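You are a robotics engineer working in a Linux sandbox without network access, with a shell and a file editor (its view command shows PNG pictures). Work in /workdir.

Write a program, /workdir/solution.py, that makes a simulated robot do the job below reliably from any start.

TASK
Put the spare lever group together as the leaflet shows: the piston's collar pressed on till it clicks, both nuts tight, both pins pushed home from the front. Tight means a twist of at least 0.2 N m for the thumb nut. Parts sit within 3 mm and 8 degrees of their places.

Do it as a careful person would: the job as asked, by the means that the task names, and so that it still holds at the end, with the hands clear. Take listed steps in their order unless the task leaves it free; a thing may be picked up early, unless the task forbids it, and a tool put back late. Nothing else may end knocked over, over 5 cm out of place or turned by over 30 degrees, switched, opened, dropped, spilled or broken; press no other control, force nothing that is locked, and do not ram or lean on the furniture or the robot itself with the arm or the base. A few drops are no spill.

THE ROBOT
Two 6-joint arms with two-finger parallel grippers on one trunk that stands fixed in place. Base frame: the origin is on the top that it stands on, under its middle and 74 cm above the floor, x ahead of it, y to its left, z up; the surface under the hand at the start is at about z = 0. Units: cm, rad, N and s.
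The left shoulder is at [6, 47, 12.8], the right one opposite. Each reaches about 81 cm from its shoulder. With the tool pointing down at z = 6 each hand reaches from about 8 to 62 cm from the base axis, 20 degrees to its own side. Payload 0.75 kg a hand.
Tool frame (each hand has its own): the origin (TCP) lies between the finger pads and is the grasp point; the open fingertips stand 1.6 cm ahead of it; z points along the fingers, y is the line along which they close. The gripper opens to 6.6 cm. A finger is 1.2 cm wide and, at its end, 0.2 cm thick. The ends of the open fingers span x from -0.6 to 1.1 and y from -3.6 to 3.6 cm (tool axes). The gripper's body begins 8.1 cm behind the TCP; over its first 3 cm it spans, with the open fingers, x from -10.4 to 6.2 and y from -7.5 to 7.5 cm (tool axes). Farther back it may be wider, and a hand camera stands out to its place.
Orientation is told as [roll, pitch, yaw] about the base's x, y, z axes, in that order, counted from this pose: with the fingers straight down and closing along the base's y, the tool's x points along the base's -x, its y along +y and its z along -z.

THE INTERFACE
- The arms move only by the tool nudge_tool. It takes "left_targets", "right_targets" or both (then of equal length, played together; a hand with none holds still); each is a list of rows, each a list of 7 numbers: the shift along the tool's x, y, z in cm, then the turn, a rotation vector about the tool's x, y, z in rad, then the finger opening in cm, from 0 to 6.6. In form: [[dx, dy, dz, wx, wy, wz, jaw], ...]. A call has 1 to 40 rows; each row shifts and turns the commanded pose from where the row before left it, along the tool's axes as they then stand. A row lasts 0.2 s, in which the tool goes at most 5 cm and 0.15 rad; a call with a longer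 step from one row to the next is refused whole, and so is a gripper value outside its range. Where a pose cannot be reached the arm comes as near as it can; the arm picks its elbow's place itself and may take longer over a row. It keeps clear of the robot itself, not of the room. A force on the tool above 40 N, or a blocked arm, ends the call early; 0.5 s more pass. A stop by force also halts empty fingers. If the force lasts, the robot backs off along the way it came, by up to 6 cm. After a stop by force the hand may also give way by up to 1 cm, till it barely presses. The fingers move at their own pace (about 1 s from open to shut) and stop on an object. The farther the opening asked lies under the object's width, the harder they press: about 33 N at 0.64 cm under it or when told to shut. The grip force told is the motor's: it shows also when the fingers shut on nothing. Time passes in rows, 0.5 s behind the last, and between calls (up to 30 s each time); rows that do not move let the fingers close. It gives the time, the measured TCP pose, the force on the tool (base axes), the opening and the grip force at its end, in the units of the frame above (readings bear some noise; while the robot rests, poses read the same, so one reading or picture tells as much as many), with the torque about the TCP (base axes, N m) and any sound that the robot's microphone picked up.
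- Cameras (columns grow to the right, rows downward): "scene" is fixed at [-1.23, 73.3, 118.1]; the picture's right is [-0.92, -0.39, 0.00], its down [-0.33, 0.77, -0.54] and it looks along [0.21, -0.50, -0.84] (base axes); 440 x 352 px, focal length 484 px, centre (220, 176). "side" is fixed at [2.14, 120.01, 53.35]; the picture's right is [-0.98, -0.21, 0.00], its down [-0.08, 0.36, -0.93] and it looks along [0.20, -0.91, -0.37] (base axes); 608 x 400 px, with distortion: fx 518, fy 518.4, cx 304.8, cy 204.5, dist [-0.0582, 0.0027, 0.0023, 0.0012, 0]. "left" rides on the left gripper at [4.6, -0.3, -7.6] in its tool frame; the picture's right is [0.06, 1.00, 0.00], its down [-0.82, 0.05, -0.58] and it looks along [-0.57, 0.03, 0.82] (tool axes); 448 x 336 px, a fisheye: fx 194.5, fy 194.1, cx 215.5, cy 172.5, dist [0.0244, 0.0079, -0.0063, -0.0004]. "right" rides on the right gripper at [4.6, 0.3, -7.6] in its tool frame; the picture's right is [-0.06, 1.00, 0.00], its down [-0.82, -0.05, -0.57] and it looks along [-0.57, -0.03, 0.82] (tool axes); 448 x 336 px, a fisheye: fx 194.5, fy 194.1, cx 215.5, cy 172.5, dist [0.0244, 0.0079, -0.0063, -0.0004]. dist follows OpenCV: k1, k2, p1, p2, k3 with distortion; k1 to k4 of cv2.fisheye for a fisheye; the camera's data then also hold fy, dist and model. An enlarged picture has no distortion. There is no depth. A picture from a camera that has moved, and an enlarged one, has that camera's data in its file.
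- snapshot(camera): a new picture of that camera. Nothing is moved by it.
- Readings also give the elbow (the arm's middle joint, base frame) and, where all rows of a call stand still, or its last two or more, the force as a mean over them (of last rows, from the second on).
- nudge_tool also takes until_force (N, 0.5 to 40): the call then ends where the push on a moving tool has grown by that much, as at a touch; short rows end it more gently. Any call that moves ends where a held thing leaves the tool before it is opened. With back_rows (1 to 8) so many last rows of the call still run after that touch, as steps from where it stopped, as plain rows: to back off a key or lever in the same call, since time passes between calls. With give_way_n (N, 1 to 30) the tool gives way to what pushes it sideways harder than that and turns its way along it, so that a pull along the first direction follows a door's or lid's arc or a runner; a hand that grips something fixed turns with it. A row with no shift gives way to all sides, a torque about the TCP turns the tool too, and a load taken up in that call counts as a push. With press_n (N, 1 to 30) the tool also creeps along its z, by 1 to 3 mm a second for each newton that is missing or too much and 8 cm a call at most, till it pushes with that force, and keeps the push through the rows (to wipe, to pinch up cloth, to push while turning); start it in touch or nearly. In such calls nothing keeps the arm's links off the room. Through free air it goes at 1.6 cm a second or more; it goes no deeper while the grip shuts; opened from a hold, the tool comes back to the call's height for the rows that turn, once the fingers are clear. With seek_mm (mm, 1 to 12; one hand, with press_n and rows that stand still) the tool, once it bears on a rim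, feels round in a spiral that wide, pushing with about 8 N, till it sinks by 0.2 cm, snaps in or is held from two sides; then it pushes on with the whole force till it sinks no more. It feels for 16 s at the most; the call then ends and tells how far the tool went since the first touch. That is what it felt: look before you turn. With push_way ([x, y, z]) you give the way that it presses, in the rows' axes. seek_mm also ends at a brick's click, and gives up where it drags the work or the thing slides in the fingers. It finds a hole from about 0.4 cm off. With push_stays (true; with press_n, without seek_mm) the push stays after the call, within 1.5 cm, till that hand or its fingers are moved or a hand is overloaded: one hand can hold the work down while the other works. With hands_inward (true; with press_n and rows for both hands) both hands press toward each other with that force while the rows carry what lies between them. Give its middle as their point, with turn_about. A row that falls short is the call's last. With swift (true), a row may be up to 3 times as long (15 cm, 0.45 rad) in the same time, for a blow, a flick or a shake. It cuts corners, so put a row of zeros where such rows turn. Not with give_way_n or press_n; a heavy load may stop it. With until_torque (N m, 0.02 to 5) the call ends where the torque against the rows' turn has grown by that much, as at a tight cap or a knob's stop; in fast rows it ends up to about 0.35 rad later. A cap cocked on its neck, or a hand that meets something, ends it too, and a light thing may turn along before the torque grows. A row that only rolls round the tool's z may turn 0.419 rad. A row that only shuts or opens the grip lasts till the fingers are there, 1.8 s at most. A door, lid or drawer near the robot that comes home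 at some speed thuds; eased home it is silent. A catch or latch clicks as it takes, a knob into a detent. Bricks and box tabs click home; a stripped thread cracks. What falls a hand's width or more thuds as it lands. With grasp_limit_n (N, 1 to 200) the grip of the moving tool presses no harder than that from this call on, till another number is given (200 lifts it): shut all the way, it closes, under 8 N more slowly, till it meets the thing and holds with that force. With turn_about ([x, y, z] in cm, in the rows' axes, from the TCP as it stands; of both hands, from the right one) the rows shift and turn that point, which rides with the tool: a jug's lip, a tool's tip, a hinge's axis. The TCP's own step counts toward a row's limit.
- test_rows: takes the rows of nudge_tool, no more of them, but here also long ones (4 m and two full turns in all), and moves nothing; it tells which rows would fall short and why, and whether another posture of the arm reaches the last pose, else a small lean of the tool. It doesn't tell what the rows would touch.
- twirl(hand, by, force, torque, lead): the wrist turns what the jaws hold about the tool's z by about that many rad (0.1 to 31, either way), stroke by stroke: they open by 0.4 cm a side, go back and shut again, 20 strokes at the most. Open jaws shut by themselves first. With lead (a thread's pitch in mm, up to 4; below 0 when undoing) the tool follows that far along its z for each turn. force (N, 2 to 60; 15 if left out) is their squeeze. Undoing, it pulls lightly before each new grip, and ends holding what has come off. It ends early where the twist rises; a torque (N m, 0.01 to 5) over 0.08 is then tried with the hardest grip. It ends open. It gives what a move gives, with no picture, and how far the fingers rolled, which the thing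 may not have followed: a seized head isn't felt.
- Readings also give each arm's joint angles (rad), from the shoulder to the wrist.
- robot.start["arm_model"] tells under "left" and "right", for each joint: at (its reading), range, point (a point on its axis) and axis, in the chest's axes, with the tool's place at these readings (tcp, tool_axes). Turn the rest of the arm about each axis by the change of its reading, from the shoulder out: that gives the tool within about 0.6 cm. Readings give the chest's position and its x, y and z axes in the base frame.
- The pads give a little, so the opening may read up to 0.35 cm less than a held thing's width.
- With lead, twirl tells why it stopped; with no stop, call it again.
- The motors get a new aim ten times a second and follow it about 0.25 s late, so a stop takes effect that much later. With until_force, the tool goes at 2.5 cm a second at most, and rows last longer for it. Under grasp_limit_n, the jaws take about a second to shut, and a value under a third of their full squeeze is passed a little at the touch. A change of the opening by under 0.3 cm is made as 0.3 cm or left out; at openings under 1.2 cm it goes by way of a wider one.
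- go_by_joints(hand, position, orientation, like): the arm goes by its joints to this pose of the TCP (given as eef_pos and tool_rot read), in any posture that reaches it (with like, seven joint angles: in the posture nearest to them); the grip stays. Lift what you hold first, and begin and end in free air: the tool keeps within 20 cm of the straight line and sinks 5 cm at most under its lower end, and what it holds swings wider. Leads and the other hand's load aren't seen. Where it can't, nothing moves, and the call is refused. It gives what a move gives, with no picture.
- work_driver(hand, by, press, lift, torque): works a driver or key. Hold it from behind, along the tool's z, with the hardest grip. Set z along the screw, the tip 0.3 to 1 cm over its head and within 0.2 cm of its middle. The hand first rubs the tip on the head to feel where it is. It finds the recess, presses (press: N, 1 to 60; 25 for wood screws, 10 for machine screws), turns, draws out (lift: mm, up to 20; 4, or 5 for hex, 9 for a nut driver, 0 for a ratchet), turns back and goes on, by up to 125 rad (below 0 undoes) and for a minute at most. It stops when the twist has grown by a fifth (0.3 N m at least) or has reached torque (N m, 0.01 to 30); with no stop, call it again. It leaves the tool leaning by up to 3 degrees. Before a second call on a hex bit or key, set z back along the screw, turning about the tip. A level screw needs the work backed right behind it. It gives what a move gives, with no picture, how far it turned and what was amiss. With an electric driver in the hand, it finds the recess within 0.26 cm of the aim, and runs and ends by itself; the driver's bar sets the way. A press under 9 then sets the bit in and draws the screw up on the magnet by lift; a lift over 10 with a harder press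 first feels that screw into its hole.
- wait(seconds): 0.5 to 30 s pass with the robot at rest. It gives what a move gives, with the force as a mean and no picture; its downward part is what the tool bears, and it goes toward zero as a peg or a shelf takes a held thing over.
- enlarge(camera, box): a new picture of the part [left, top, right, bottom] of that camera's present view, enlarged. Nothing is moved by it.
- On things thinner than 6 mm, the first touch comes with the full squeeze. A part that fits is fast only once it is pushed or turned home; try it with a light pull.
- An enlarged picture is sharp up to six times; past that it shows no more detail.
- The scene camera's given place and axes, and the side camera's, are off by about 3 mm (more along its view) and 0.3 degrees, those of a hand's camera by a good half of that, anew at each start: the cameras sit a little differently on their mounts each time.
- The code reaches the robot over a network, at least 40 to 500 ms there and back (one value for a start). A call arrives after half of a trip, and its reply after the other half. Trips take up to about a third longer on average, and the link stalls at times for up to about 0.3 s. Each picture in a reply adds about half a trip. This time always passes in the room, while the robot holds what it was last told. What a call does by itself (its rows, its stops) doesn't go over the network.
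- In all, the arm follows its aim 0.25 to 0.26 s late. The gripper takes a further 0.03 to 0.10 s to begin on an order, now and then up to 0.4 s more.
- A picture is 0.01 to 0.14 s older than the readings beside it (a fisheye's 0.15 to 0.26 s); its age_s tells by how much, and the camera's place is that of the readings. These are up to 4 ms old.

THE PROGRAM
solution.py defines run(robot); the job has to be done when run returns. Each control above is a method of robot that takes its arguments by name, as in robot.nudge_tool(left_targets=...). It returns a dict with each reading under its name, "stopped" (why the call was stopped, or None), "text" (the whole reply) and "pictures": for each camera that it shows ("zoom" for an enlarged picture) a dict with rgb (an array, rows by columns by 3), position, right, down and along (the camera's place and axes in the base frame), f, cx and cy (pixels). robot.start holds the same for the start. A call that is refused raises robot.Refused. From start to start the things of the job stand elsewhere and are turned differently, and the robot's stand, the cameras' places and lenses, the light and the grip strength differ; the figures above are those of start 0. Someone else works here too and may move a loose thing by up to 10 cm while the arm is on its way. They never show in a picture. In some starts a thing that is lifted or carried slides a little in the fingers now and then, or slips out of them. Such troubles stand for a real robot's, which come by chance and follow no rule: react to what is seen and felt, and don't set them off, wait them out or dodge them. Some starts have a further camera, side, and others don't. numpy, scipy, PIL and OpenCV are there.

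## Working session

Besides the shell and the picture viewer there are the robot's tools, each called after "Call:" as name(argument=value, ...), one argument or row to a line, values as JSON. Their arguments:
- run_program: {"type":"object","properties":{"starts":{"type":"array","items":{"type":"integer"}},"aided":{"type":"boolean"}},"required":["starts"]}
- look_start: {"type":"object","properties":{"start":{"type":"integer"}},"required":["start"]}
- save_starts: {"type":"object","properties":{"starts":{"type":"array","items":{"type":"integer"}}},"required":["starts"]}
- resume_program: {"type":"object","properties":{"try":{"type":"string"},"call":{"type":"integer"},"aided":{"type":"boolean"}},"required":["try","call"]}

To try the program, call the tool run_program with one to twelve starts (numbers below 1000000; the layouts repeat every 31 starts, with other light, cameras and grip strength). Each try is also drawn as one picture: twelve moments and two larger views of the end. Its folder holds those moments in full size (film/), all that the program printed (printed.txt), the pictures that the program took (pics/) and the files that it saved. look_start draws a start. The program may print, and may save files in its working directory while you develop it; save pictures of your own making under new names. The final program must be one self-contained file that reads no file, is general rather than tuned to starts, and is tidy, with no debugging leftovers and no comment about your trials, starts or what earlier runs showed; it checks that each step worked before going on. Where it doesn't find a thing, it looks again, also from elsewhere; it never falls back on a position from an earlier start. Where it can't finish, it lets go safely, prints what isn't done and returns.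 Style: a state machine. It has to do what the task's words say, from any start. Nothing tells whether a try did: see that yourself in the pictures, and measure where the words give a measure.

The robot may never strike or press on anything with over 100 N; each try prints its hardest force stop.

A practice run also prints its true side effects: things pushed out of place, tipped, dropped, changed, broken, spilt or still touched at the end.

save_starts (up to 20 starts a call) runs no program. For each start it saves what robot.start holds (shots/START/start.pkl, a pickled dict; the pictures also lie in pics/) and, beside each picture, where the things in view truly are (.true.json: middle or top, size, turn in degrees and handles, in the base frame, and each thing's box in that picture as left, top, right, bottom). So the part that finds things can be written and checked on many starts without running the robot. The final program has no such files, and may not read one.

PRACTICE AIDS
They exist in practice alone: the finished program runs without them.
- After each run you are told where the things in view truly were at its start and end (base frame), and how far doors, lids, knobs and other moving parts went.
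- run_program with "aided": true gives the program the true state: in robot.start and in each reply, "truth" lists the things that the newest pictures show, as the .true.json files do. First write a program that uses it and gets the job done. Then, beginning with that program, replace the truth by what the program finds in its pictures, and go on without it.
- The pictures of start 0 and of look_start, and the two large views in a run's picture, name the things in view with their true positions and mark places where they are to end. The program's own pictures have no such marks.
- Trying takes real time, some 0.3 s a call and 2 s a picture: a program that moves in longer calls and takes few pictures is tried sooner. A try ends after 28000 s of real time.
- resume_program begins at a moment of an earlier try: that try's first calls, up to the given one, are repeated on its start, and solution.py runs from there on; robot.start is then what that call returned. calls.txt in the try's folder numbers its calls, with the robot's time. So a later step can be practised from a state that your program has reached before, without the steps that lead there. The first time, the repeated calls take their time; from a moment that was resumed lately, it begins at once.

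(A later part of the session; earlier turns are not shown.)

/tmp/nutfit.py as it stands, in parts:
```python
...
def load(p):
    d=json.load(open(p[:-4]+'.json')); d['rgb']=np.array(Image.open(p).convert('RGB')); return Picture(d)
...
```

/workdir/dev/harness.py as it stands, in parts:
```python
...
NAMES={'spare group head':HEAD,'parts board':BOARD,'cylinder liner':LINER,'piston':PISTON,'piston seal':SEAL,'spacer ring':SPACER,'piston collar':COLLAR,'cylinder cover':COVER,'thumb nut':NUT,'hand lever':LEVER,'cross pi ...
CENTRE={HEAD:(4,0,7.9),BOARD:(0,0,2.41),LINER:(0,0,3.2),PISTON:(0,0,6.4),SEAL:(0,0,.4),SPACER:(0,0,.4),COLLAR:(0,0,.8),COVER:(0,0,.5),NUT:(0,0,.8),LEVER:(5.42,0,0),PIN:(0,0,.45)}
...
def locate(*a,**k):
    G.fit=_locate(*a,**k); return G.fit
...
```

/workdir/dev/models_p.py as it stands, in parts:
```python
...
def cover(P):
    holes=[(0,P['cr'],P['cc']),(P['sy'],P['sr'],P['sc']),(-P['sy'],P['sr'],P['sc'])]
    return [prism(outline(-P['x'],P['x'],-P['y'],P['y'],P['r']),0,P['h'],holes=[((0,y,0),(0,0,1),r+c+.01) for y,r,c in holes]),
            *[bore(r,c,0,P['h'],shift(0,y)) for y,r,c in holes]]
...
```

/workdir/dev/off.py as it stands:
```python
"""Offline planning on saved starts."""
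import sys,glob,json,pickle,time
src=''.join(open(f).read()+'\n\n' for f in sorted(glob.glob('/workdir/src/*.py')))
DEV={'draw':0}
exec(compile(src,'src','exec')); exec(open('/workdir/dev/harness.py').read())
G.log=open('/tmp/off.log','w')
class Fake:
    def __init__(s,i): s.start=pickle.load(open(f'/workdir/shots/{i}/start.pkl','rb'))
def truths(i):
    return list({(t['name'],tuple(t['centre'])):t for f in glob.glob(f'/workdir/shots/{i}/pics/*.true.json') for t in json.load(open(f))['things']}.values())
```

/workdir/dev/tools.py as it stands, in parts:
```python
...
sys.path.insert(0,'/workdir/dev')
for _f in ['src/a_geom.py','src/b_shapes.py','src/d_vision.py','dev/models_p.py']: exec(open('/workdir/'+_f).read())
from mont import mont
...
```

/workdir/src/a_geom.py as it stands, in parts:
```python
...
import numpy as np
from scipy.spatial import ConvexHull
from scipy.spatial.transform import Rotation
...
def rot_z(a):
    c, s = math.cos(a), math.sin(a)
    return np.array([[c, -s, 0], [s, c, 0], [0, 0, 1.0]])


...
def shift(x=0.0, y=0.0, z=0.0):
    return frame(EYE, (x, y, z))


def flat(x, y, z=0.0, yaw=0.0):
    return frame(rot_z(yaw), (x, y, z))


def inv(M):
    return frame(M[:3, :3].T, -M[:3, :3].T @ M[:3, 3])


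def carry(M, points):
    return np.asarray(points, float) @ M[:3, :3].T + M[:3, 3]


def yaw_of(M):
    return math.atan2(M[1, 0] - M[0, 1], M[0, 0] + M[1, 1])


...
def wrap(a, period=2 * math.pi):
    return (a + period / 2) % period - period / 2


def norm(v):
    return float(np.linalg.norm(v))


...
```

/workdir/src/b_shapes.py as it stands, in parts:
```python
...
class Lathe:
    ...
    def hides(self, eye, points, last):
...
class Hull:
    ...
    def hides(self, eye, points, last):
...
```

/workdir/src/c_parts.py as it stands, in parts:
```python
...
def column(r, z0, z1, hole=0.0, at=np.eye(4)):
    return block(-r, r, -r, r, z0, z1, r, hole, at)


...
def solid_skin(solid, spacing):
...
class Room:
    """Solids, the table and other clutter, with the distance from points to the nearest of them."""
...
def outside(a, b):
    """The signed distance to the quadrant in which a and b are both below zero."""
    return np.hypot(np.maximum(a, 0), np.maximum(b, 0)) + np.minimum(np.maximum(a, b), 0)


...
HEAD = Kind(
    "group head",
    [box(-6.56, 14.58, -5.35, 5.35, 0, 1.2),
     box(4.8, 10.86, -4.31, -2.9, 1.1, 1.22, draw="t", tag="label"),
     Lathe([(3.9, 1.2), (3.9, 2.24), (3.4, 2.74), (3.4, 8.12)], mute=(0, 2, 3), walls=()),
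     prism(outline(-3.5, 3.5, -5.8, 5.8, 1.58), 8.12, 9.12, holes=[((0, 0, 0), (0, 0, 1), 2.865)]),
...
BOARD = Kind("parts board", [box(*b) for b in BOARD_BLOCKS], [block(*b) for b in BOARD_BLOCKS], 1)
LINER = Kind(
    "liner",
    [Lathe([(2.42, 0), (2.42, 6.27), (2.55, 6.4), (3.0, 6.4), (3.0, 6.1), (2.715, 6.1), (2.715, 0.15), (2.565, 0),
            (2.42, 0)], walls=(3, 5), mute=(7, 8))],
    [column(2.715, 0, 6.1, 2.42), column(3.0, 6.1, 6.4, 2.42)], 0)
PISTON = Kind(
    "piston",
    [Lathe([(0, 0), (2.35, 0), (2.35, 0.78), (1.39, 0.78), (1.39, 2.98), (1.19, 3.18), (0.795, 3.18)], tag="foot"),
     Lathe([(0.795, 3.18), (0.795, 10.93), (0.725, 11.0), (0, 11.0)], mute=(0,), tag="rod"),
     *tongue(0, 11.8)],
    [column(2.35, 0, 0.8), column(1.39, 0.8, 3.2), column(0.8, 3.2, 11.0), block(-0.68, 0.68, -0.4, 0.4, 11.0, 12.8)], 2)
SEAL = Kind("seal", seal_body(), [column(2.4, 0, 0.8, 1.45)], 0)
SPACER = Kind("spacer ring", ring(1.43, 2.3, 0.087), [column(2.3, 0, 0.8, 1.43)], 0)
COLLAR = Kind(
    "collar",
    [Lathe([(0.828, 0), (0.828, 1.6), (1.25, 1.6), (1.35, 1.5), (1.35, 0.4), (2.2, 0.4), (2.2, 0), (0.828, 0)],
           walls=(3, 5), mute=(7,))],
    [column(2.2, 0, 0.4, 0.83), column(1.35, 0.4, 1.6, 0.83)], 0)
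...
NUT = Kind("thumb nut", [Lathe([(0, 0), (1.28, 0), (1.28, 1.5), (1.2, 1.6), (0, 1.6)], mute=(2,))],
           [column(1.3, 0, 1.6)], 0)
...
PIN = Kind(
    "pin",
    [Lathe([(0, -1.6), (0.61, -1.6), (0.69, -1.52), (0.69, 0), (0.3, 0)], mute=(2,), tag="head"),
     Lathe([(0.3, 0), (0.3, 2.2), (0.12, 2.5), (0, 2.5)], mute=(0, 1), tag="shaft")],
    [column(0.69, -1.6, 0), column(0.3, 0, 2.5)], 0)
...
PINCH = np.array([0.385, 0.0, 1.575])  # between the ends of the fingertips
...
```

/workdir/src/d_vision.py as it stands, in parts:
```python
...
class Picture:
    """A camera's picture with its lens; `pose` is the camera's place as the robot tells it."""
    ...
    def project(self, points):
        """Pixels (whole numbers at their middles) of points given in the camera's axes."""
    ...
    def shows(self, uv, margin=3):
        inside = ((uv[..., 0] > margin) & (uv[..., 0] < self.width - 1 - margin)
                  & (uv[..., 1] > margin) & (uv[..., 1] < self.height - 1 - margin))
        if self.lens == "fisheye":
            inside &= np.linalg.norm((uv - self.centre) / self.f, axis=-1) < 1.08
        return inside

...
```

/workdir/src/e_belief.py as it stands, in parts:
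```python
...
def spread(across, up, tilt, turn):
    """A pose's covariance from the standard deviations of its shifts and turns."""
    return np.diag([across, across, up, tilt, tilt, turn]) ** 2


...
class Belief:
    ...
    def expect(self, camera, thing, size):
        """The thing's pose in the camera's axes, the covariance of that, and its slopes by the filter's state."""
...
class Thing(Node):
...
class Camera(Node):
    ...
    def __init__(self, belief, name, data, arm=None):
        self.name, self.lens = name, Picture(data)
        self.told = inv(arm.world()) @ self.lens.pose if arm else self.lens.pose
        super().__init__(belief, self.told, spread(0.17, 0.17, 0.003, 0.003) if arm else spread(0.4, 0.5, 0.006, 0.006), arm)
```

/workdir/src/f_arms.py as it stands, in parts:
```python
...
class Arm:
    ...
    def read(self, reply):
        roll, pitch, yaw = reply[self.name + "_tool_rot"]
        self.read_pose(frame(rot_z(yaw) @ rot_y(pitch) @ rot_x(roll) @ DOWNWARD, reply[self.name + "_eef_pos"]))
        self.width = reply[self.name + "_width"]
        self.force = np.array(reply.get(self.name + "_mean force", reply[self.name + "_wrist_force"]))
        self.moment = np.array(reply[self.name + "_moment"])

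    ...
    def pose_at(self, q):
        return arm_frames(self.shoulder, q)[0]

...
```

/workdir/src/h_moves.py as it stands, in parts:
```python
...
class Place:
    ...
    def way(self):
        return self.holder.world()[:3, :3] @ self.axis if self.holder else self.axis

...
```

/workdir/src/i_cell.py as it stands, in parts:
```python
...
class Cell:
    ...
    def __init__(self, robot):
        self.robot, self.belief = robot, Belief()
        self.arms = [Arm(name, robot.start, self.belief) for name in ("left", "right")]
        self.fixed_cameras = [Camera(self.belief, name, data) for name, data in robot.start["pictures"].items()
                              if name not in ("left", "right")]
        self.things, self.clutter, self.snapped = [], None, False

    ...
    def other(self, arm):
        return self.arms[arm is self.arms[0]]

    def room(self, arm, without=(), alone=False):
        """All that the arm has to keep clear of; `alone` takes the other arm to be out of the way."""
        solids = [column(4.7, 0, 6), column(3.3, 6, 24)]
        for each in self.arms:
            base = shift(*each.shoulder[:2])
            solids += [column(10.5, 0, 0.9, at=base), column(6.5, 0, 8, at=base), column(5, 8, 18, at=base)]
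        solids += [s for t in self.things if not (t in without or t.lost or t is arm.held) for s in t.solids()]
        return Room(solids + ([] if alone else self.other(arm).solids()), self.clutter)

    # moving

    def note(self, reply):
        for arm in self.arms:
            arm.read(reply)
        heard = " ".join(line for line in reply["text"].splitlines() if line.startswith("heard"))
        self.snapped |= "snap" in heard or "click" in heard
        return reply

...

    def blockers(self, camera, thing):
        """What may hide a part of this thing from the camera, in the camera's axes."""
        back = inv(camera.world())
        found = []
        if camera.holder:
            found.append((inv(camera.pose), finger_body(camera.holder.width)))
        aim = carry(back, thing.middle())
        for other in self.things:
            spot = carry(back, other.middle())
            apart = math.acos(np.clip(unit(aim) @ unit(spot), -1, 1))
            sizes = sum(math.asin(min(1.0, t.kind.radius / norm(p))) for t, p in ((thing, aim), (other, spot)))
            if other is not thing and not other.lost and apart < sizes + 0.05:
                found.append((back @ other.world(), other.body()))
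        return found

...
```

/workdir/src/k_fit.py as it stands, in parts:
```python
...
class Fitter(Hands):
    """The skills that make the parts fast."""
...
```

View /tmp/m.png

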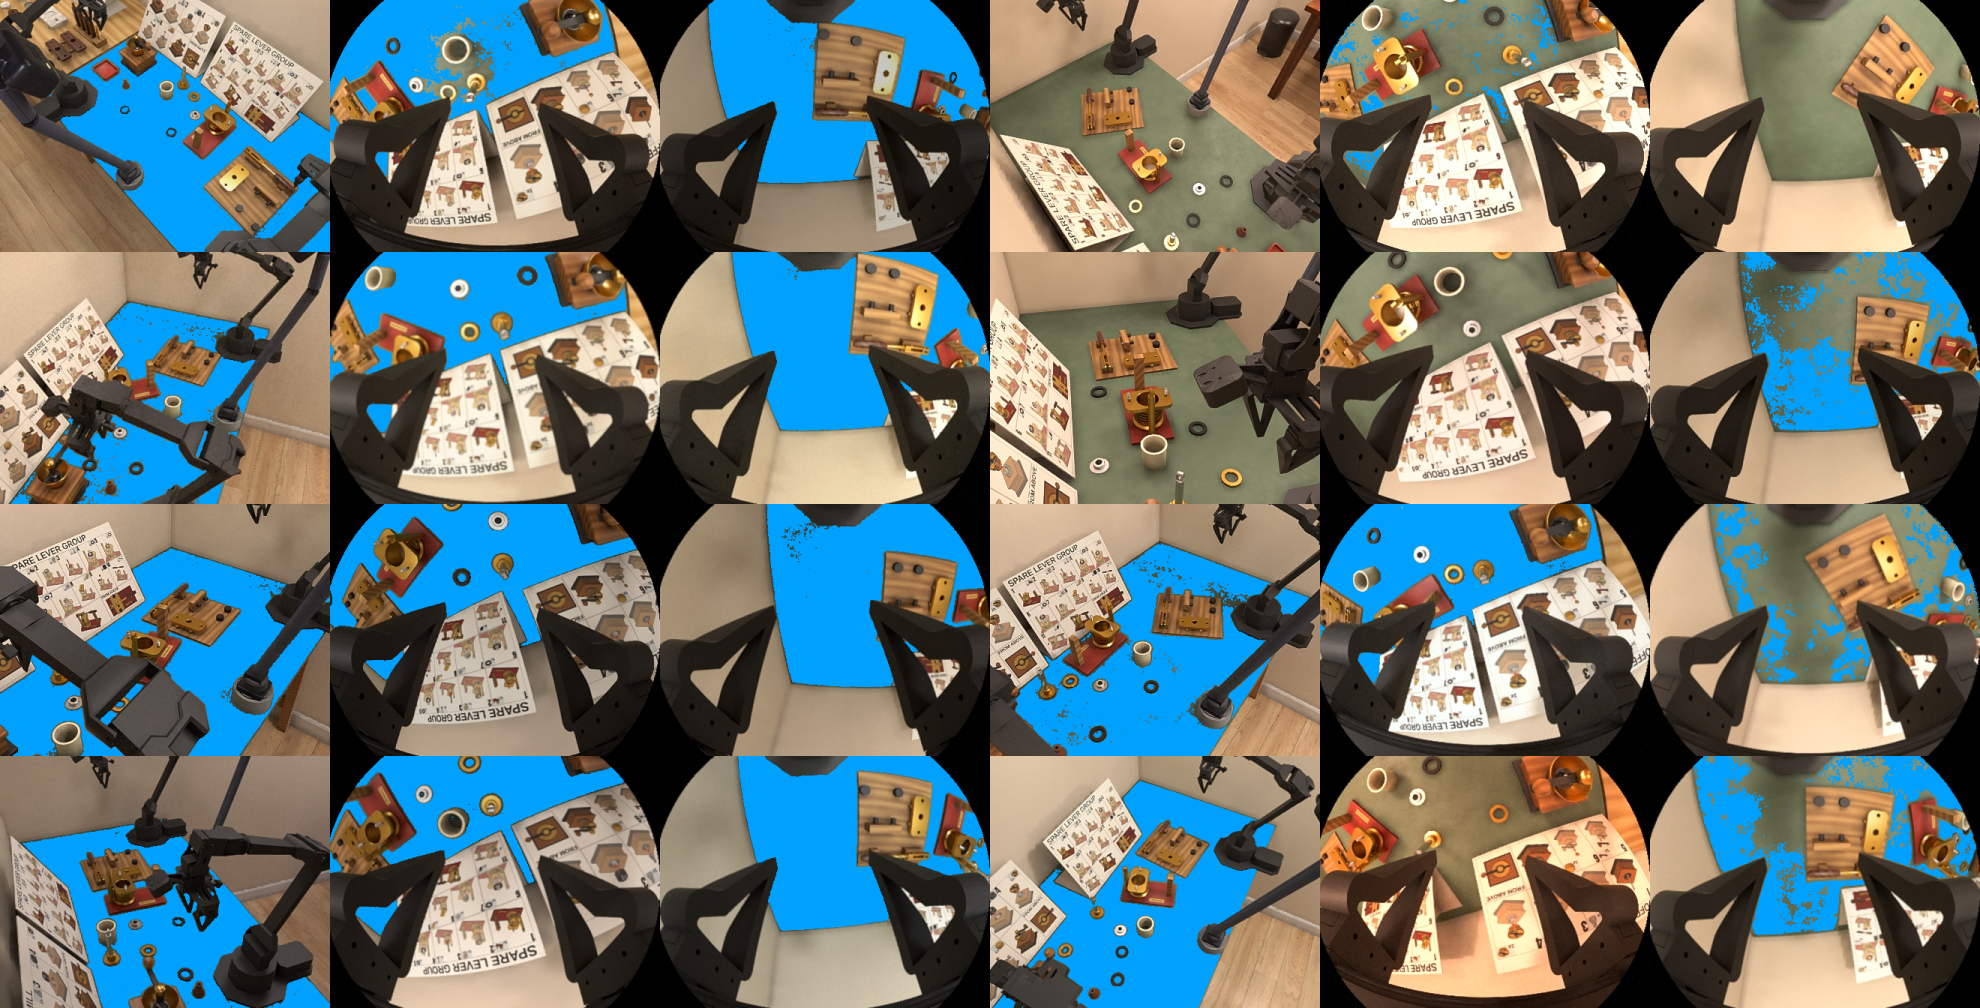

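```bash
cd /workdir; cat > dev/s3.py <<'E'
exec(open('/workdir/dev/off.py').read())
def chroma(rgb):
    r,g,b=np.log(cv2.GaussianBlur(rgb.astype(np.float32),(0,0),0.6)+3).transpose(2,0,1)
    return np.dstack([g-(r+b)/2,r-b,g])
grid=np.array([(x,y,0) for x in np.arange(6,48,1.) for y in np.arange(-55,55,1.)])
for s in (11,16,8,25):
    out,_,_=pickle.load(open(f'/workdir/runs/039_start{s}/views.pkl','rb')); T=truths(s)
    for k in (0,1,3,6,9,12,14):
        n,d,_=out[k]; p=Picture(d); c=chroma(p.rgb)
        def samp(P):
            uv=p.project(carry(inv(p.pose),P)); ok=p.shows(uv)
            if n!='scene': ok&=uv[:,1]<125
            uv=np.round(uv[ok]).astype(int); return c[uv[:,1],uv[:,0]]
        v=samp(grid); m=np.median(v,0)
        for _ in range(3):
            near=(np.abs(v-m)<(0.06,0.15,0.8)).all(1); m=np.median(v[near],0)
        line=f'{s} {n:5s} table {m} share {near.mean():.2f} sd {v[near].std(0)}'
        if n=='scene':
            for t in T:
                if t['name'] in('piston seal','spacer ring','piston collar','thumb nut'):
                    r={'piston seal':1.9,'spacer ring':1.85,'piston collar':1.7,'thumb nut':.5}[t['name']]
                    P=np.array([(t['centre'][0]+r*math.cos(a),t['centre'][1]+r*math.sin(a),t['foot_top_z'][1]*.7) for a in np.arange(12)*.52]); q=samp(P)
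                    if len(q): line+=f"\n        {t['name']} {np.median(q,0)-m}"
        print(line)
E
python3 dev/s3.py
```

```text
11 scene table [0.14 0.26 4.88] share 0.68 sd [0.02 0.03 0.13]
        piston seal [-0.07  0.03 -0.64]
        piston seal [-0.06  0.03 -0.5 ]
        spacer ring [-0.02  0.15  0.09]
        piston collar [-0.13 -0.24  0.59]
        thumb nut [-0.13  0.62 -0.94]
        thumb nut [-0.07  0.71 -0.96]
11 left  table [0.14 0.23 4.99] share 0.77 sd [0.01 0.02 0.12]
11 left  table [0.14 0.23 4.92] share 0.55 sd [0.01 0.02 0.14]
11 left  table [0.14 0.23 4.96] share 0.86 sd [0.01 0.02 0.11]
11 right table [0.14 0.24 5.06] share 0.59 sd [0.01 0.02 0.14]
11 scene table [0.14 0.26 4.92] share 0.67 sd [0.02 0.03 0.14]
        piston seal [-0.07  0.03 -0.63]
        piston seal [-0.06  0.02 -0.5 ]
        spacer ring [-0.03  0.12  0.09]
        piston collar [-0.13 -0.25  0.56]
        thumb nut [-0.12  0.62 -0.94]
        thumb nut [-0.08  0.69 -1.03]
11 right table [0.15 0.24 4.93] share 0.71 sd [0.01 0.02 0.1 ]
16 scene table [0.15 0.26 4.83] share 0.59 sd [0.02 0.02 0.12]
        piston seal [-0.13  0.05 -0.94]
        piston seal [-0.13  0.05 -0.8 ]
        spacer ring [0.09 0.8  0.21]
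        piston collar [-0.14 -0.01  0.3 ]
        thumb nut [-0.17  0.45 -1.43]
        thumb nut [-0.17  0.4  -1.44]
16 left  table [0.12 0.23 4.9 ] share 0.79 sd [0.01 0.02 0.13]
16 left  table [0.12 0.24 4.89] share 0.58 sd [0.01 0.02 0.15]
16 left  table [0.12 0.23 4.88] share 0.85 sd [0.01 0.01 0.1 ]
16 right table [0.15 0.22 4.91] share 0.68 sd [0.01 0.02 0.14]
16 scene table [0.15 0.26 4.83] share 0.59 sd [0.02 0.03 0.13]
        piston seal [-0.14  0.05 -0.95]
        piston seal [-0.13  0.05 -0.79]
        spacer ring [0.09 0.79 0.21]
        piston collar [-0.14 -0.01  0.3 ]
        thumb nut [-0.15  0.47 -1.48]
        thumb nut [-0.15  0.42 -1.52]
16 right table [0.15 0.22 4.9 ] share 0.80 sd [0.01 0.02 0.09]
8 scene table [0.15 0.14 4.76] share 0.61 sd [0.01 0.03 0.14]
        piston seal [-0.09  0.05 -0.89]
        piston seal [-0.11  0.04 -0.82]
        spacer ring [0.05 0.88 0.09]
        piston collar [-0.15 -0.05  0.66]
        thumb nut [-0.16  0.15 -0.67]
        thumb nut [-0.16  0.2  -0.8 ]
8 left  table [0.11 0.56 4.9 ] share 0.74 sd [0.01 0.03 0.13]
8 left  table [0.1  0.57 4.86] share 0.56 sd [0.01 0.03 0.15]
8 left  table [0.11 0.56 4.94] share 0.78 sd [0.01 0.02 0.13]
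8 right table [0.15 0.23 4.92] share 0.48 sd [0.01 0.03 0.17]
8 scene table [0.15 0.14 4.74] share 0.61 sd [0.01 0.02 0.12]
        piston seal [-0.09  0.05 -0.89]
        piston seal [-0.1   0.04 -0.81]
        spacer ring [0.05 0.88 0.1 ]
        piston collar [-0.15 -0.06  0.67]
        thumb nut [-0.17  0.18 -0.76]
        thumb nut [-0.16  0.2  -0.8 ]
8 right table [0.15 0.22 4.97] share 0.60 sd [0.02 0.02 0.12]
25 scene table [0.16 0.19 4.66] share 0.65 sd [0.01 0.03 0.14]
        piston seal [-0.04 -0.01 -0.28]
        piston seal [-0.03 -0.02 -0.19]
        spacer ring [ 0.01  0.42 -0.26]
        piston collar [-0.06  0.02  0.04]
        thumb nut [-0.14  0.48 -0.72]
        thumb nut [-0.08  0.1  -0.67]
25 left  table [0.15 0.11 4.92] share 0.79 sd [0.01 0.02 0.14]
25 left  table [0.14 0.12 4.92] share 0.71 sd [0.02 0.02 0.15]
25 left  table [0.14 0.11 5.05] share 0.78 sd [0.01 0.02 0.14]
25 right table [0.14 0.22 4.97] share 0.52 sd [0.01 0.04 0.19]
25 scene table [0.16 0.19 4.63] share 0.65 sd [0.01 0.02 0.12]
        piston seal [-0.04 -0.01 -0.25]
        piston seal [-0.03 -0.02 -0.15]
        spacer ring [ 0.    0.42 -0.24]
        piston collar [-0.06  0.03  0.05]
        thumb nut [-0.15  0.46 -0.71]
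        thumb nut [-0.05  0.16 -0.69]
25 right table [0.14 0.21 5.07] share 0.63 sd [0.02 0.03 0.14]
```

```bash
cd /workdir; python3 - <<'E'
import re
p='src/a_geom.py'; s=open(p).read()
s=s.replace("from scipy.spatial import ConvexHull","from scipy import ndimage\nfrom scipy.spatial import ConvexHull"); open(p,'w').write(s)
p='src/e_belief.py'; s=open(p).read()
s=s.replace("        self.name, self.lens = name, Picture(data)\n","        self.name, self.lens, self.table_hue = name, Picture(data), None\n"); open(p,'w').write(s)
E
cat > src/h_views.py <<'E'
# ---------------------------------------------------------------- what stands out from the table

def grid(*ranges):
    return np.stack(np.meshgrid(*(np.arange(*r) for r in ranges), indexing="ij"), -1).astype(float)


WORK_AREA = grid((2, 56.1, 0.5), (-52, 52.1, 0.5), (0, 1)).reshape(-1, 3)


def hues(rgb):
    """How green, how warm and how bright each pixel is."""
    r, g, b = np.log(cv2.GaussianBlur(rgb.astype(np.float32), (0, 0), 0.6) + 3).transpose(2, 0, 1)
    return np.dstack([g - (r + b) / 2, r - b, g])


class View:
    """A whole picture, with the pixels that show the bare table, dark things, and anything but the robot."""

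    def __init__(self, picture, camera, robot_solids):
        self.picture, self.camera = picture, camera
        self.reading = camera.holder and camera.holder.reading.copy()
        self.open = ~self.covered(robot_solids, 2)
        if camera.holder:
            tips = picture.project(carry(inv(camera.pose), [PINCH + (0, s * camera.holder.width / 2, 0) for s in (-1, 1)]))
            v, u = np.indices(self.open.shape)
            between = (u > tips[0, 0] + 5) & (u < tips[1, 0] - 5) & (v < 0.8 * picture.height)
            self.open &= between | (v < tips[:, 1].min() - 6)
        hue = hues(picture.rgb)
        if camera.table_hue is None:
            seen = self.sample(hue, WORK_AREA[::7])[self.sample(self.open, WORK_AREA[::7])]
            near = (seen[:, 0] > 0.07) & (seen[:, 0] < 0.25) & (seen[:, 1] < 0.8)
            for _ in range(3):
                camera.table_hue = np.median(seen[near], 0) if near.any() else None
                near = near.any() and (np.abs(seen - camera.table_hue) < (0.05, 0.12, 0.6)).all(1)
        off = hue - (9.0 if camera.table_hue is None else camera.table_hue)
        unlike = (off[..., 0] / 0.06) ** 2 + (off[..., 1] / 0.16) ** 2
        like = ((unlike < 0.5) & (np.abs(off[..., 2]) < 0.7)).astype(np.float32)
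        shade = cv2.GaussianBlur(off[..., 2].astype(np.float32) * like, (0, 0), 9) / (cv2.GaussianBlur(like, (0, 0), 9) + 0.01)
        self.table = unlike + ((off[..., 2] - shade) / 0.42) ** 2 < 1
        self.dark = (off[..., 2] - shade < -0.36) & (off[..., 1] < 0.75)

    def pose(self):
        """Where the camera was, by what is known now."""
        arm = self.camera.holder
        return arm.pose_at(self.reading + arm.offsets) @ self.camera.pose if arm else self.camera.pose

    def sample(self, image, points):
        """The image's values at points of the base frame; zero for those outside the picture."""
        local = carry(inv(self.pose()), points)
        uv = self.picture.project(local)
        inside = self.picture.shows(uv, 1) & (local[..., 2] > 1)
        u, v = np.moveaxis(np.round(uv * inside[..., None]).astype(int), -1, 0)
        return image[v, u] * inside.reshape(inside.shape + (1,) * (image.ndim - 2))

    def covered(self, solids, margin):
        """The pixels that these solids cover."""
        image, back = np.zeros(self.picture.rgb.shape[:2], np.uint8), inv(self.pose())
        for solid in solids:
            points = carry(back, solid_skin(solid, 3.0))
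            uv = self.picture.project(points[points[:, 2] > 0.2 * np.linalg.norm(points, axis=1)])
            if len(uv) > 2:
                cv2.fillConvexPoly(image, cv2.convexHull(np.round(uv).astype(np.int32)), 1)
        return cv2.dilate(image, np.ones((2 * margin + 1,) * 2)) > 0

    def marks(self, kind):
        """The pixels that may show a part of this kind."""
        return self.dark if kind in (SEAL, NUT, PIN) else ~self.table

    def likely_poses(self, kind, rest, spots, taken, count=4):
        """Poses at which a thing in its pose of `rest` is all marked, with little that is marked round its foot."""
        marks, usable = self.marks(kind), self.open & ~taken
        wide = cv2.dilate(marks.astype(np.uint8), np.ones((3, 3))) > 0
        body = carry(rest, kind.points)
        foot = body[body[:, 2] < body[:, 2].min() + 1.3, :2]
        ways = np.array([(math.cos(a), math.sin(a), 0) for a in np.arange(24) * math.pi / 12])
        reach = foot @ ways[:, :2].T
        corners = np.array([foot[r > r.max() - 0.02].mean(0) for r in reach.T])
        rim = np.c_[corners, np.zeros(24)] + 1.0 * ways
        inner = body[np.random.default_rng(0).permutation(len(body))[:60]]
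        period = kind.symmetry if rest[2, 2] > 0.99 else 1
        turns = max(1, int(2 * math.pi * min(kind.radius, 12) / 0.9 / period)) if period and kind is not PISTON or rest[2, 2] < 0.99 else 1
        eye, rated = self.pose()[:3, 3], []
        for yaw in np.arange(turns) * 2 * math.pi / turns / max(period, 1):
            R, here = rot_z(yaw).T, spots
            for point in inner[:10] @ R:
                here = here[self.sample(wide | ~self.open, here + point)]
            points, around = here[:, None] + inner @ R, here[:, None] + rim @ R
            seen = self.sample(usable, points)
            filled = (self.sample(wide, points) & seen).sum(1) / (seen.sum(1) + 0.5)
            sight = eye - here
            facing = -(sight @ (ways @ R).T) * body[:, 2].max() < sight[:, 2:]
            bare = (self.sample(usable & ~marks, around) & facing).sum(1) / facing.sum(1)
            score = filled ** 4 * bare * (seen.mean(1) > 0.6)
            rated += [(score[i], flat(*here[i], yaw) @ rest) for i in np.argsort(-score)[:200 // turns + 8] if score[i] > 0.3]
        picked = []
        for score, pose in sorted(rated, key=lambda r: -r[0]):
            if len(picked) < count and all(
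                    np.linalg.norm(carry(pose, inner) - carry(other, inner), axis=1).mean() > 3 for _, other in picked):
                picked.append((score, pose))
        return picked

    def overlap(self, kind, pose, others):
        """How well the marked pixels at and round a thing match its outline, from 0 to 1."""
        eye, body = self.pose()[:3, 3], carry(pose, kind.points)
        shadow = eye + (body - eye) * eye[2] / np.maximum(eye[2] - body[:, 2:], 5.0)
        pitch = max(0.15, np.ptp(shadow, axis=0).max() / 90)
        spots = grid(*((low - 1.5, high + 1.5, pitch) for low, high in zip(shadow.min(0)[:2], shadow.max(0))), (0, 1))[:, :, 0]
        local = carry(inv(pose), spots.reshape(-1, 3))
        inside = np.any([s.hides(carry(inv(pose), eye), local, 1.01) for s in kind.body], 0).reshape(spots.shape[:2])
        near = (ndimage.distance_transform_edt(~inside) * pitch < 1.3) & self.sample(self.open & ~others, spots)
        marked = self.sample(self.marks(kind), spots) & near
        return (inside & marked).sum() / max((inside & near | marked).sum(), 1)


class Unsurveyed:
    """Before the table has been seen: anything on it may be this tall."""

    @staticmethod
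    def distance(points):
        return outside(points[:, 2] - 19.0, 14.0 - points[:, 0])


class Clutter:
    """The things that are no part of the job, as the space that no view shows to be empty."""

    LOW, HIGH = np.array([4.0, -66.0, 0.0]), np.array([74.0, 66.0, 29.0])

    def __init__(self, views, known):
        cells = grid(*zip(self.LOW, self.HIGH))
        empty, foreign = np.zeros(cells.shape[:3], bool), []
        for view in views:
            bare = cv2.erode(view.table.astype(np.uint8), np.ones((3, 3))) > 0
            empty |= view.sample(bare & view.open, cells)
            foreign.append(view.sample(~view.table & view.open & ~view.covered(known, 3), cells))
        foot = ~empty[:, :, 0] & (np.sum(foreign, 0)[:, :, 0] >= 2)
        foot &= Room(known, table=False).distance(cells[:, :, 0].reshape(-1, 3)).reshape(foot.shape) > 1.5
        hides_table = np.zeros(empty.shape, int)
        for view, marked in zip(views, foreign):
            eye = view.pose()[:3, 3]
            ends = eye + (cells - eye) * eye[2] / np.maximum(eye[2] - cells[..., 2:], 1.0)
            hides_table += marked & (ndimage.map_coordinates(empty[:, :, 0] * 1.0, np.moveaxis(ends - self.LOW, -1, 0)[:2], order=1) > 0.99)
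        self.solid = ~empty & (foot[:, :, None] | (hides_table >= 2))
        parts, _ = ndimage.label(ndimage.binary_dilation(self.solid, iterations=1))
        self.solid &= np.isin(parts, parts[:, :, 0][ndimage.binary_opening(foot, np.ones((2, 2)))])
        self.field = ndimage.distance_transform_edt(~self.solid) - 0.8

    def distance(self, points):
        inside = np.clip(points, self.LOW, self.HIGH - 1)
        near = ndimage.map_coordinates(self.field, (inside - self.LOW).T, order=1)
        return np.maximum(near, np.hypot(np.maximum(near, 0), np.linalg.norm(points - inside, axis=1)) - 0.01)
E
python3 - <<'E'
p='/workdir/src/i_cell.py'; s=open(p).read()
old=s[s.index("    def room(self"):s.index("    # moving")]
new='''    def stands(self):
        """The parts of the robot that stay where they are."""
        solids = [column(4.7, 0, 6), column(3.3, 6, 24)]
        for arm in self.arms:
            base = shift(*arm.shoulder[:2])
            solids += [column(10.5, 0, 0.9, at=base), column(6.5, 0, 8, at=base), column(5, 8, 18, at=base)]
        return solids

    def solids(self, without=()):
        return [s for t in self.things if not (t.lost or t in without) for s in t.solids()]

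    def room(self, arm, without=(), alone=False):
        """All that the arm has to keep clear of; `alone` takes the other arm to be out of the way."""
        others = [] if alone else self.other(arm).solids()
        return Room(self.stands() + self.solids([*without, arm.held]) + others, self.clutter)

'''
s=s.replace(old,new).replace("self.things, self.clutter, self.snapped = [], None, False","self.things, self.clutter, self.snapped = [], Unsurveyed, False")
s=s.replace('''    def blockers(self''','''    def view(self, camera):
        picture = self.picture(camera)
        arms = [s for arm in self.arms if arm is not camera.holder for s in arm.solids()]
        return View(picture, camera, self.stands() + arms)

    def blockers(self''')
open(p,'w').write(s)
E
cat > dev/s4.py <<'E'
exec(open('/workdir/dev/off.py').read())
def load(s):
    out,cams,cov=pickle.load(open(f'/workdir/runs/039_start{s}/views.pkl','rb')); c=Fitter(Fake(s))
    for a,p in zip(c.arms,cams): a.camera.pose=p
    c.belief.cov=cov
    C={a.name:a.camera for a in c.arms}|{k.name:k for k in c.fixed_cameras}
    def view(k):
        n,d,rs=out[k]
        for a,r in zip(c.arms,rs): a.reading=r.copy()
        cam=C[n]; pic=Picture(d)
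        return View(pic,cam,c.stands()+[x for a in c.arms if a is not cam.holder for x in a.solids()])
    return c,view,len(out)
if __name__=='__main__':
  for s in map(int,sys.argv[1:]):
    c,view,n=load(s); T=[t for t in truths(s) if t['name'] in NAMES]
    for k in (0,3,9):
        v=view(k); cam=v.camera; none=np.zeros_like(v.open)
        for kind in (HEAD,BOARD,LINER,PISTON,SEAL,SPACER,COLLAR):
            t0=time.time(); L=v.likely_poses(kind,np.eye(4),WORK_AREA,none); line=f'{s} {cam.name:5s} {kind.name[:7]:7s} {time.time()-t0:.1f}s'
            for sc,pose in L:
                th=Thing(c.belief,kind,pose,spread(.6,.03,.003,.05 if kind.symmetry==1 else 1. if kind.symmetry else .001))
                e=c.belief.expect(cam,th,kind.radius); f=locate(v.picture,kind.body,*e[:2])
                t=min(T,key=lambda t:norm(carry(pose,CENTRE[kind])-t['centre'])); d=norm(carry(pose,CENTRE[kind])-t['centre'])
                ok=NAMES[t['name']] is kind and d<4 and (kind.symmetry!=1 or abs(wrap(yaw_of(pose)-math.radians(t['yaw'])))<.3)
                line+=f" |{'*' if ok else ' '}{sc:.2f} e{f.score if f else 0:.2f} o{v.overlap(kind,v.pose()@f.pose,none) if f else 0:.2f}"
            print(line)
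E
python3 dev/s4.py 25 11
```

```text
25 scene group h 1.8s |*0.97 e0.57 o0.81 | 0.97 e0.25 o0.78 | 0.97 e0.25 o0.76 | 0.97 e0.21 o0.68
25 scene parts b 0.8s | 0.97 e0.45 o0.93 | 0.97 e0.28 o0.87 | 0.97 e0.59 o0.95 | 0.90 e0.24 o0.85
25 scene liner   0.1s |*0.97 e0.76 o0.92 | 0.84 e0.19 o0.64 | 0.83 e0.39 o0.50 | 0.71 e0.30 o0.44
25 scene piston  0.1s | 0.90 e0.27 o0.47 | 0.77 e0.33 o0.40 | 0.73 e0.24 o0.35 | 0.73 e0.37 o0.44
25 scene seal    0.0s |*0.97 e0.73 o0.80 |*0.55 e0.77 o0.85
25 scene spacer  0.1s |*0.97 e0.85 o0.61 | 0.97 e0.72 o0.75 | 0.97 e0.68 o0.72 | 0.90 e0.58 o0.68
25 scene collar  0.1s |*0.97 e0.69 o0.86 | 0.97 e0.52 o0.53 | 0.97 e0.51 o0.62 | 0.97 e0.49 o0.50
25 left  group h 8.9s | 0.76 e0.23 o0.67 | 0.73 e0.17 o0.59 | 0.71 e0.19 o0.72 | 0.63 e0.18 o0.78
25 left  parts b 8.7s | 0.45 e0.29 o0.44 | 0.44 e0.25 o0.68 | 0.42 e0.22 o0.62 | 0.39 e0.19 o0.69
25 left  liner   0.2s |*0.97 e0.72 o0.93 | 0.77 e0.26 o0.27 | 0.63 e0.26 o0.63 | 0.52 e0.24 o0.55
25 left  piston  0.2s |*0.90 e0.52 o0.79 | 0.83 e0.31 o0.29 | 0.69 e0.17 o0.45 | 0.68 e0.29 o0.49
25 left  seal    0.2s | 0.73 e0.34 o0.00
25 left  spacer  0.2s | 0.97 e0.69 o0.69 |*0.97 e0.93 o0.56 | 0.90 e0.70 o0.49 | 0.89 e0.94 o0.55
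25 left  collar  0.2s | 0.97 e0.50 o0.70 | 0.97 e0.67 o0.63 |*0.97 e0.56 o0.80 | 0.89 e0.42 o0.57
25 right group h 7.2s | 0.97 e0.25 o0.83 | 0.90 e0.21 o0.77 | 0.90 e0.17 o0.82 | 0.89 e0.23 o0.83
25 right parts b 6.3s | 0.97 e0.35 o0.94 | 0.96 e0.17 o0.86 | 0.96 e0.47 o0.94 | 0.90 e0.32 o0.45
25 right liner   0.2s |*0.97 e0.56 o0.90 | 0.42 e0.27 o0.49 | 0.39 e0.24 o0.51 | 0.34 e0.18 o0.41
25 right piston  0.1s | 0.96 e0.31 o0.66 | 0.57 e0.19 o0.53 | 0.45 e0.27 o0.44 | 0.41 e0.22 o0.44
25 right seal    0.1s
25 right spacer  0.2s | 0.60 e0.41 o0.44 | 0.52 e0.37 o0.27 | 0.44 e0.22 o0.33 | 0.35 e0.45 o0.42
25 right collar  0.2s | 0.91 e0.34 o0.52 | 0.52 e0.16 o0.29 | 0.48 e0.35 o0.36 | 0.36 e0.36 o0.50
11 scene group h 1.1s | 0.97 e0.33 o0.79 |*0.97 e0.60 o0.88 |*0.97 e0.60 o0.88 | 0.97 e0.31 o0.74
11 scene parts b 0.6s | 0.97 e0.33 o0.87 | 0.97 e0.45 o0.93 |*0.97 e0.37 o0.89 |*0.97 e0.53 o0.95
11 scene liner   0.1s |*0.97 e0.73 o0.90 | 0.79 e0.29 o0.47 | 0.67 e0.29 o0.59 | 0.67 e0.27 o0.48
11 scene piston  0.1s | 0.97 e0.31 o0.47 |*0.97 e0.60 o0.77 | 0.84 e0.18 o0.30 | 0.74 e0.30 o0.45
11 scene seal    0.0s |*0.90 e0.83 o0.79 |*0.84 e0.83 o0.85
11 scene spacer  0.1s |*0.97 e0.94 o0.46 | 0.97 e0.80 o0.70 | 0.97 e0.68 o0.59 | 0.97 e0.80 o0.68
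11 scene collar  0.1s | 0.97 e0.58 o0.63 | 0.97 e0.62 o0.68 |*0.97 e0.52 o0.74 | 0.97 e0.70 o0.58
11 left  group h 9.7s | 0.97 e0.18 o0.81 | 0.90 e0.32 o0.79 |*0.89 e0.68 o0.89 |*0.89 e0.67 o0.89
11 left  parts b 10.7s | 0.67 e0.23 o0.64 | 0.61 e0.19 o0.45 | 0.56 e0.15 o0.61 | 0.51 e0.14 o0.47
11 left  liner   0.2s | 0.83 e0.32 o0.42 | 0.78 e0.26 o0.54 | 0.72 e0.21 o0.50 | 0.69 e0.33 o0.62
11 left  piston  0.2s |*0.90 e0.55 o0.75 | 0.89 e0.24 o0.47 | 0.82 e0.19 o0.52 | 0.76 e0.33 o0.45
11 left  seal    0.2s |*0.84 e0.81 o0.86
11 left  spacer  0.2s |*0.97 e0.91 o0.59 | 0.97 e0.74 o0.77 | 0.93 e0.36 o0.44 | 0.64 e0.41 o0.44
11 left  collar  0.2s | 0.97 e0.60 o0.59 | 0.97 e0.56 o0.67 | 0.93 e0.53 o0.62 | 0.79 e0.29 o0.48
11 right group h 7.3s | 0.89 e0.20 o0.84 | 0.89 e0.22 o0.77 | 0.89 e0.21 o0.69 | 0.88 e0.18 o0.79
11 right parts b 6.6s | 0.89 e0.28 o0.48 | 0.89 e0.16 o0.75 | 0.88 e0.15 o0.76 |*0.88 e0.26 o0.81
11 right liner   0.1s | 0.48 e0.18 o0.59 | 0.45 e0.22 o0.50 | 0.45 e0.18 o0.54 | 0.45 e0.25 o0.49
11 right piston  0.1s | 0.60 e0.23 o0.46 | 0.56 e0.27 o0.53 | 0.56 e0.25 o0.53 | 0.55 e0.29 o0.44
11 right seal    0.1s
11 right spacer  0.2s | 0.48 e0.22 o0.30 | 0.45 e0.24 o0.37 | 0.40 e0.40 o0.00 | 0.38 e0.28 o0.00
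11 right collar  0.2s | 0.62 e0.29 o0.00 | 0.48 e0.42 o0.43 | 0.44 e0.22 o0.41
```

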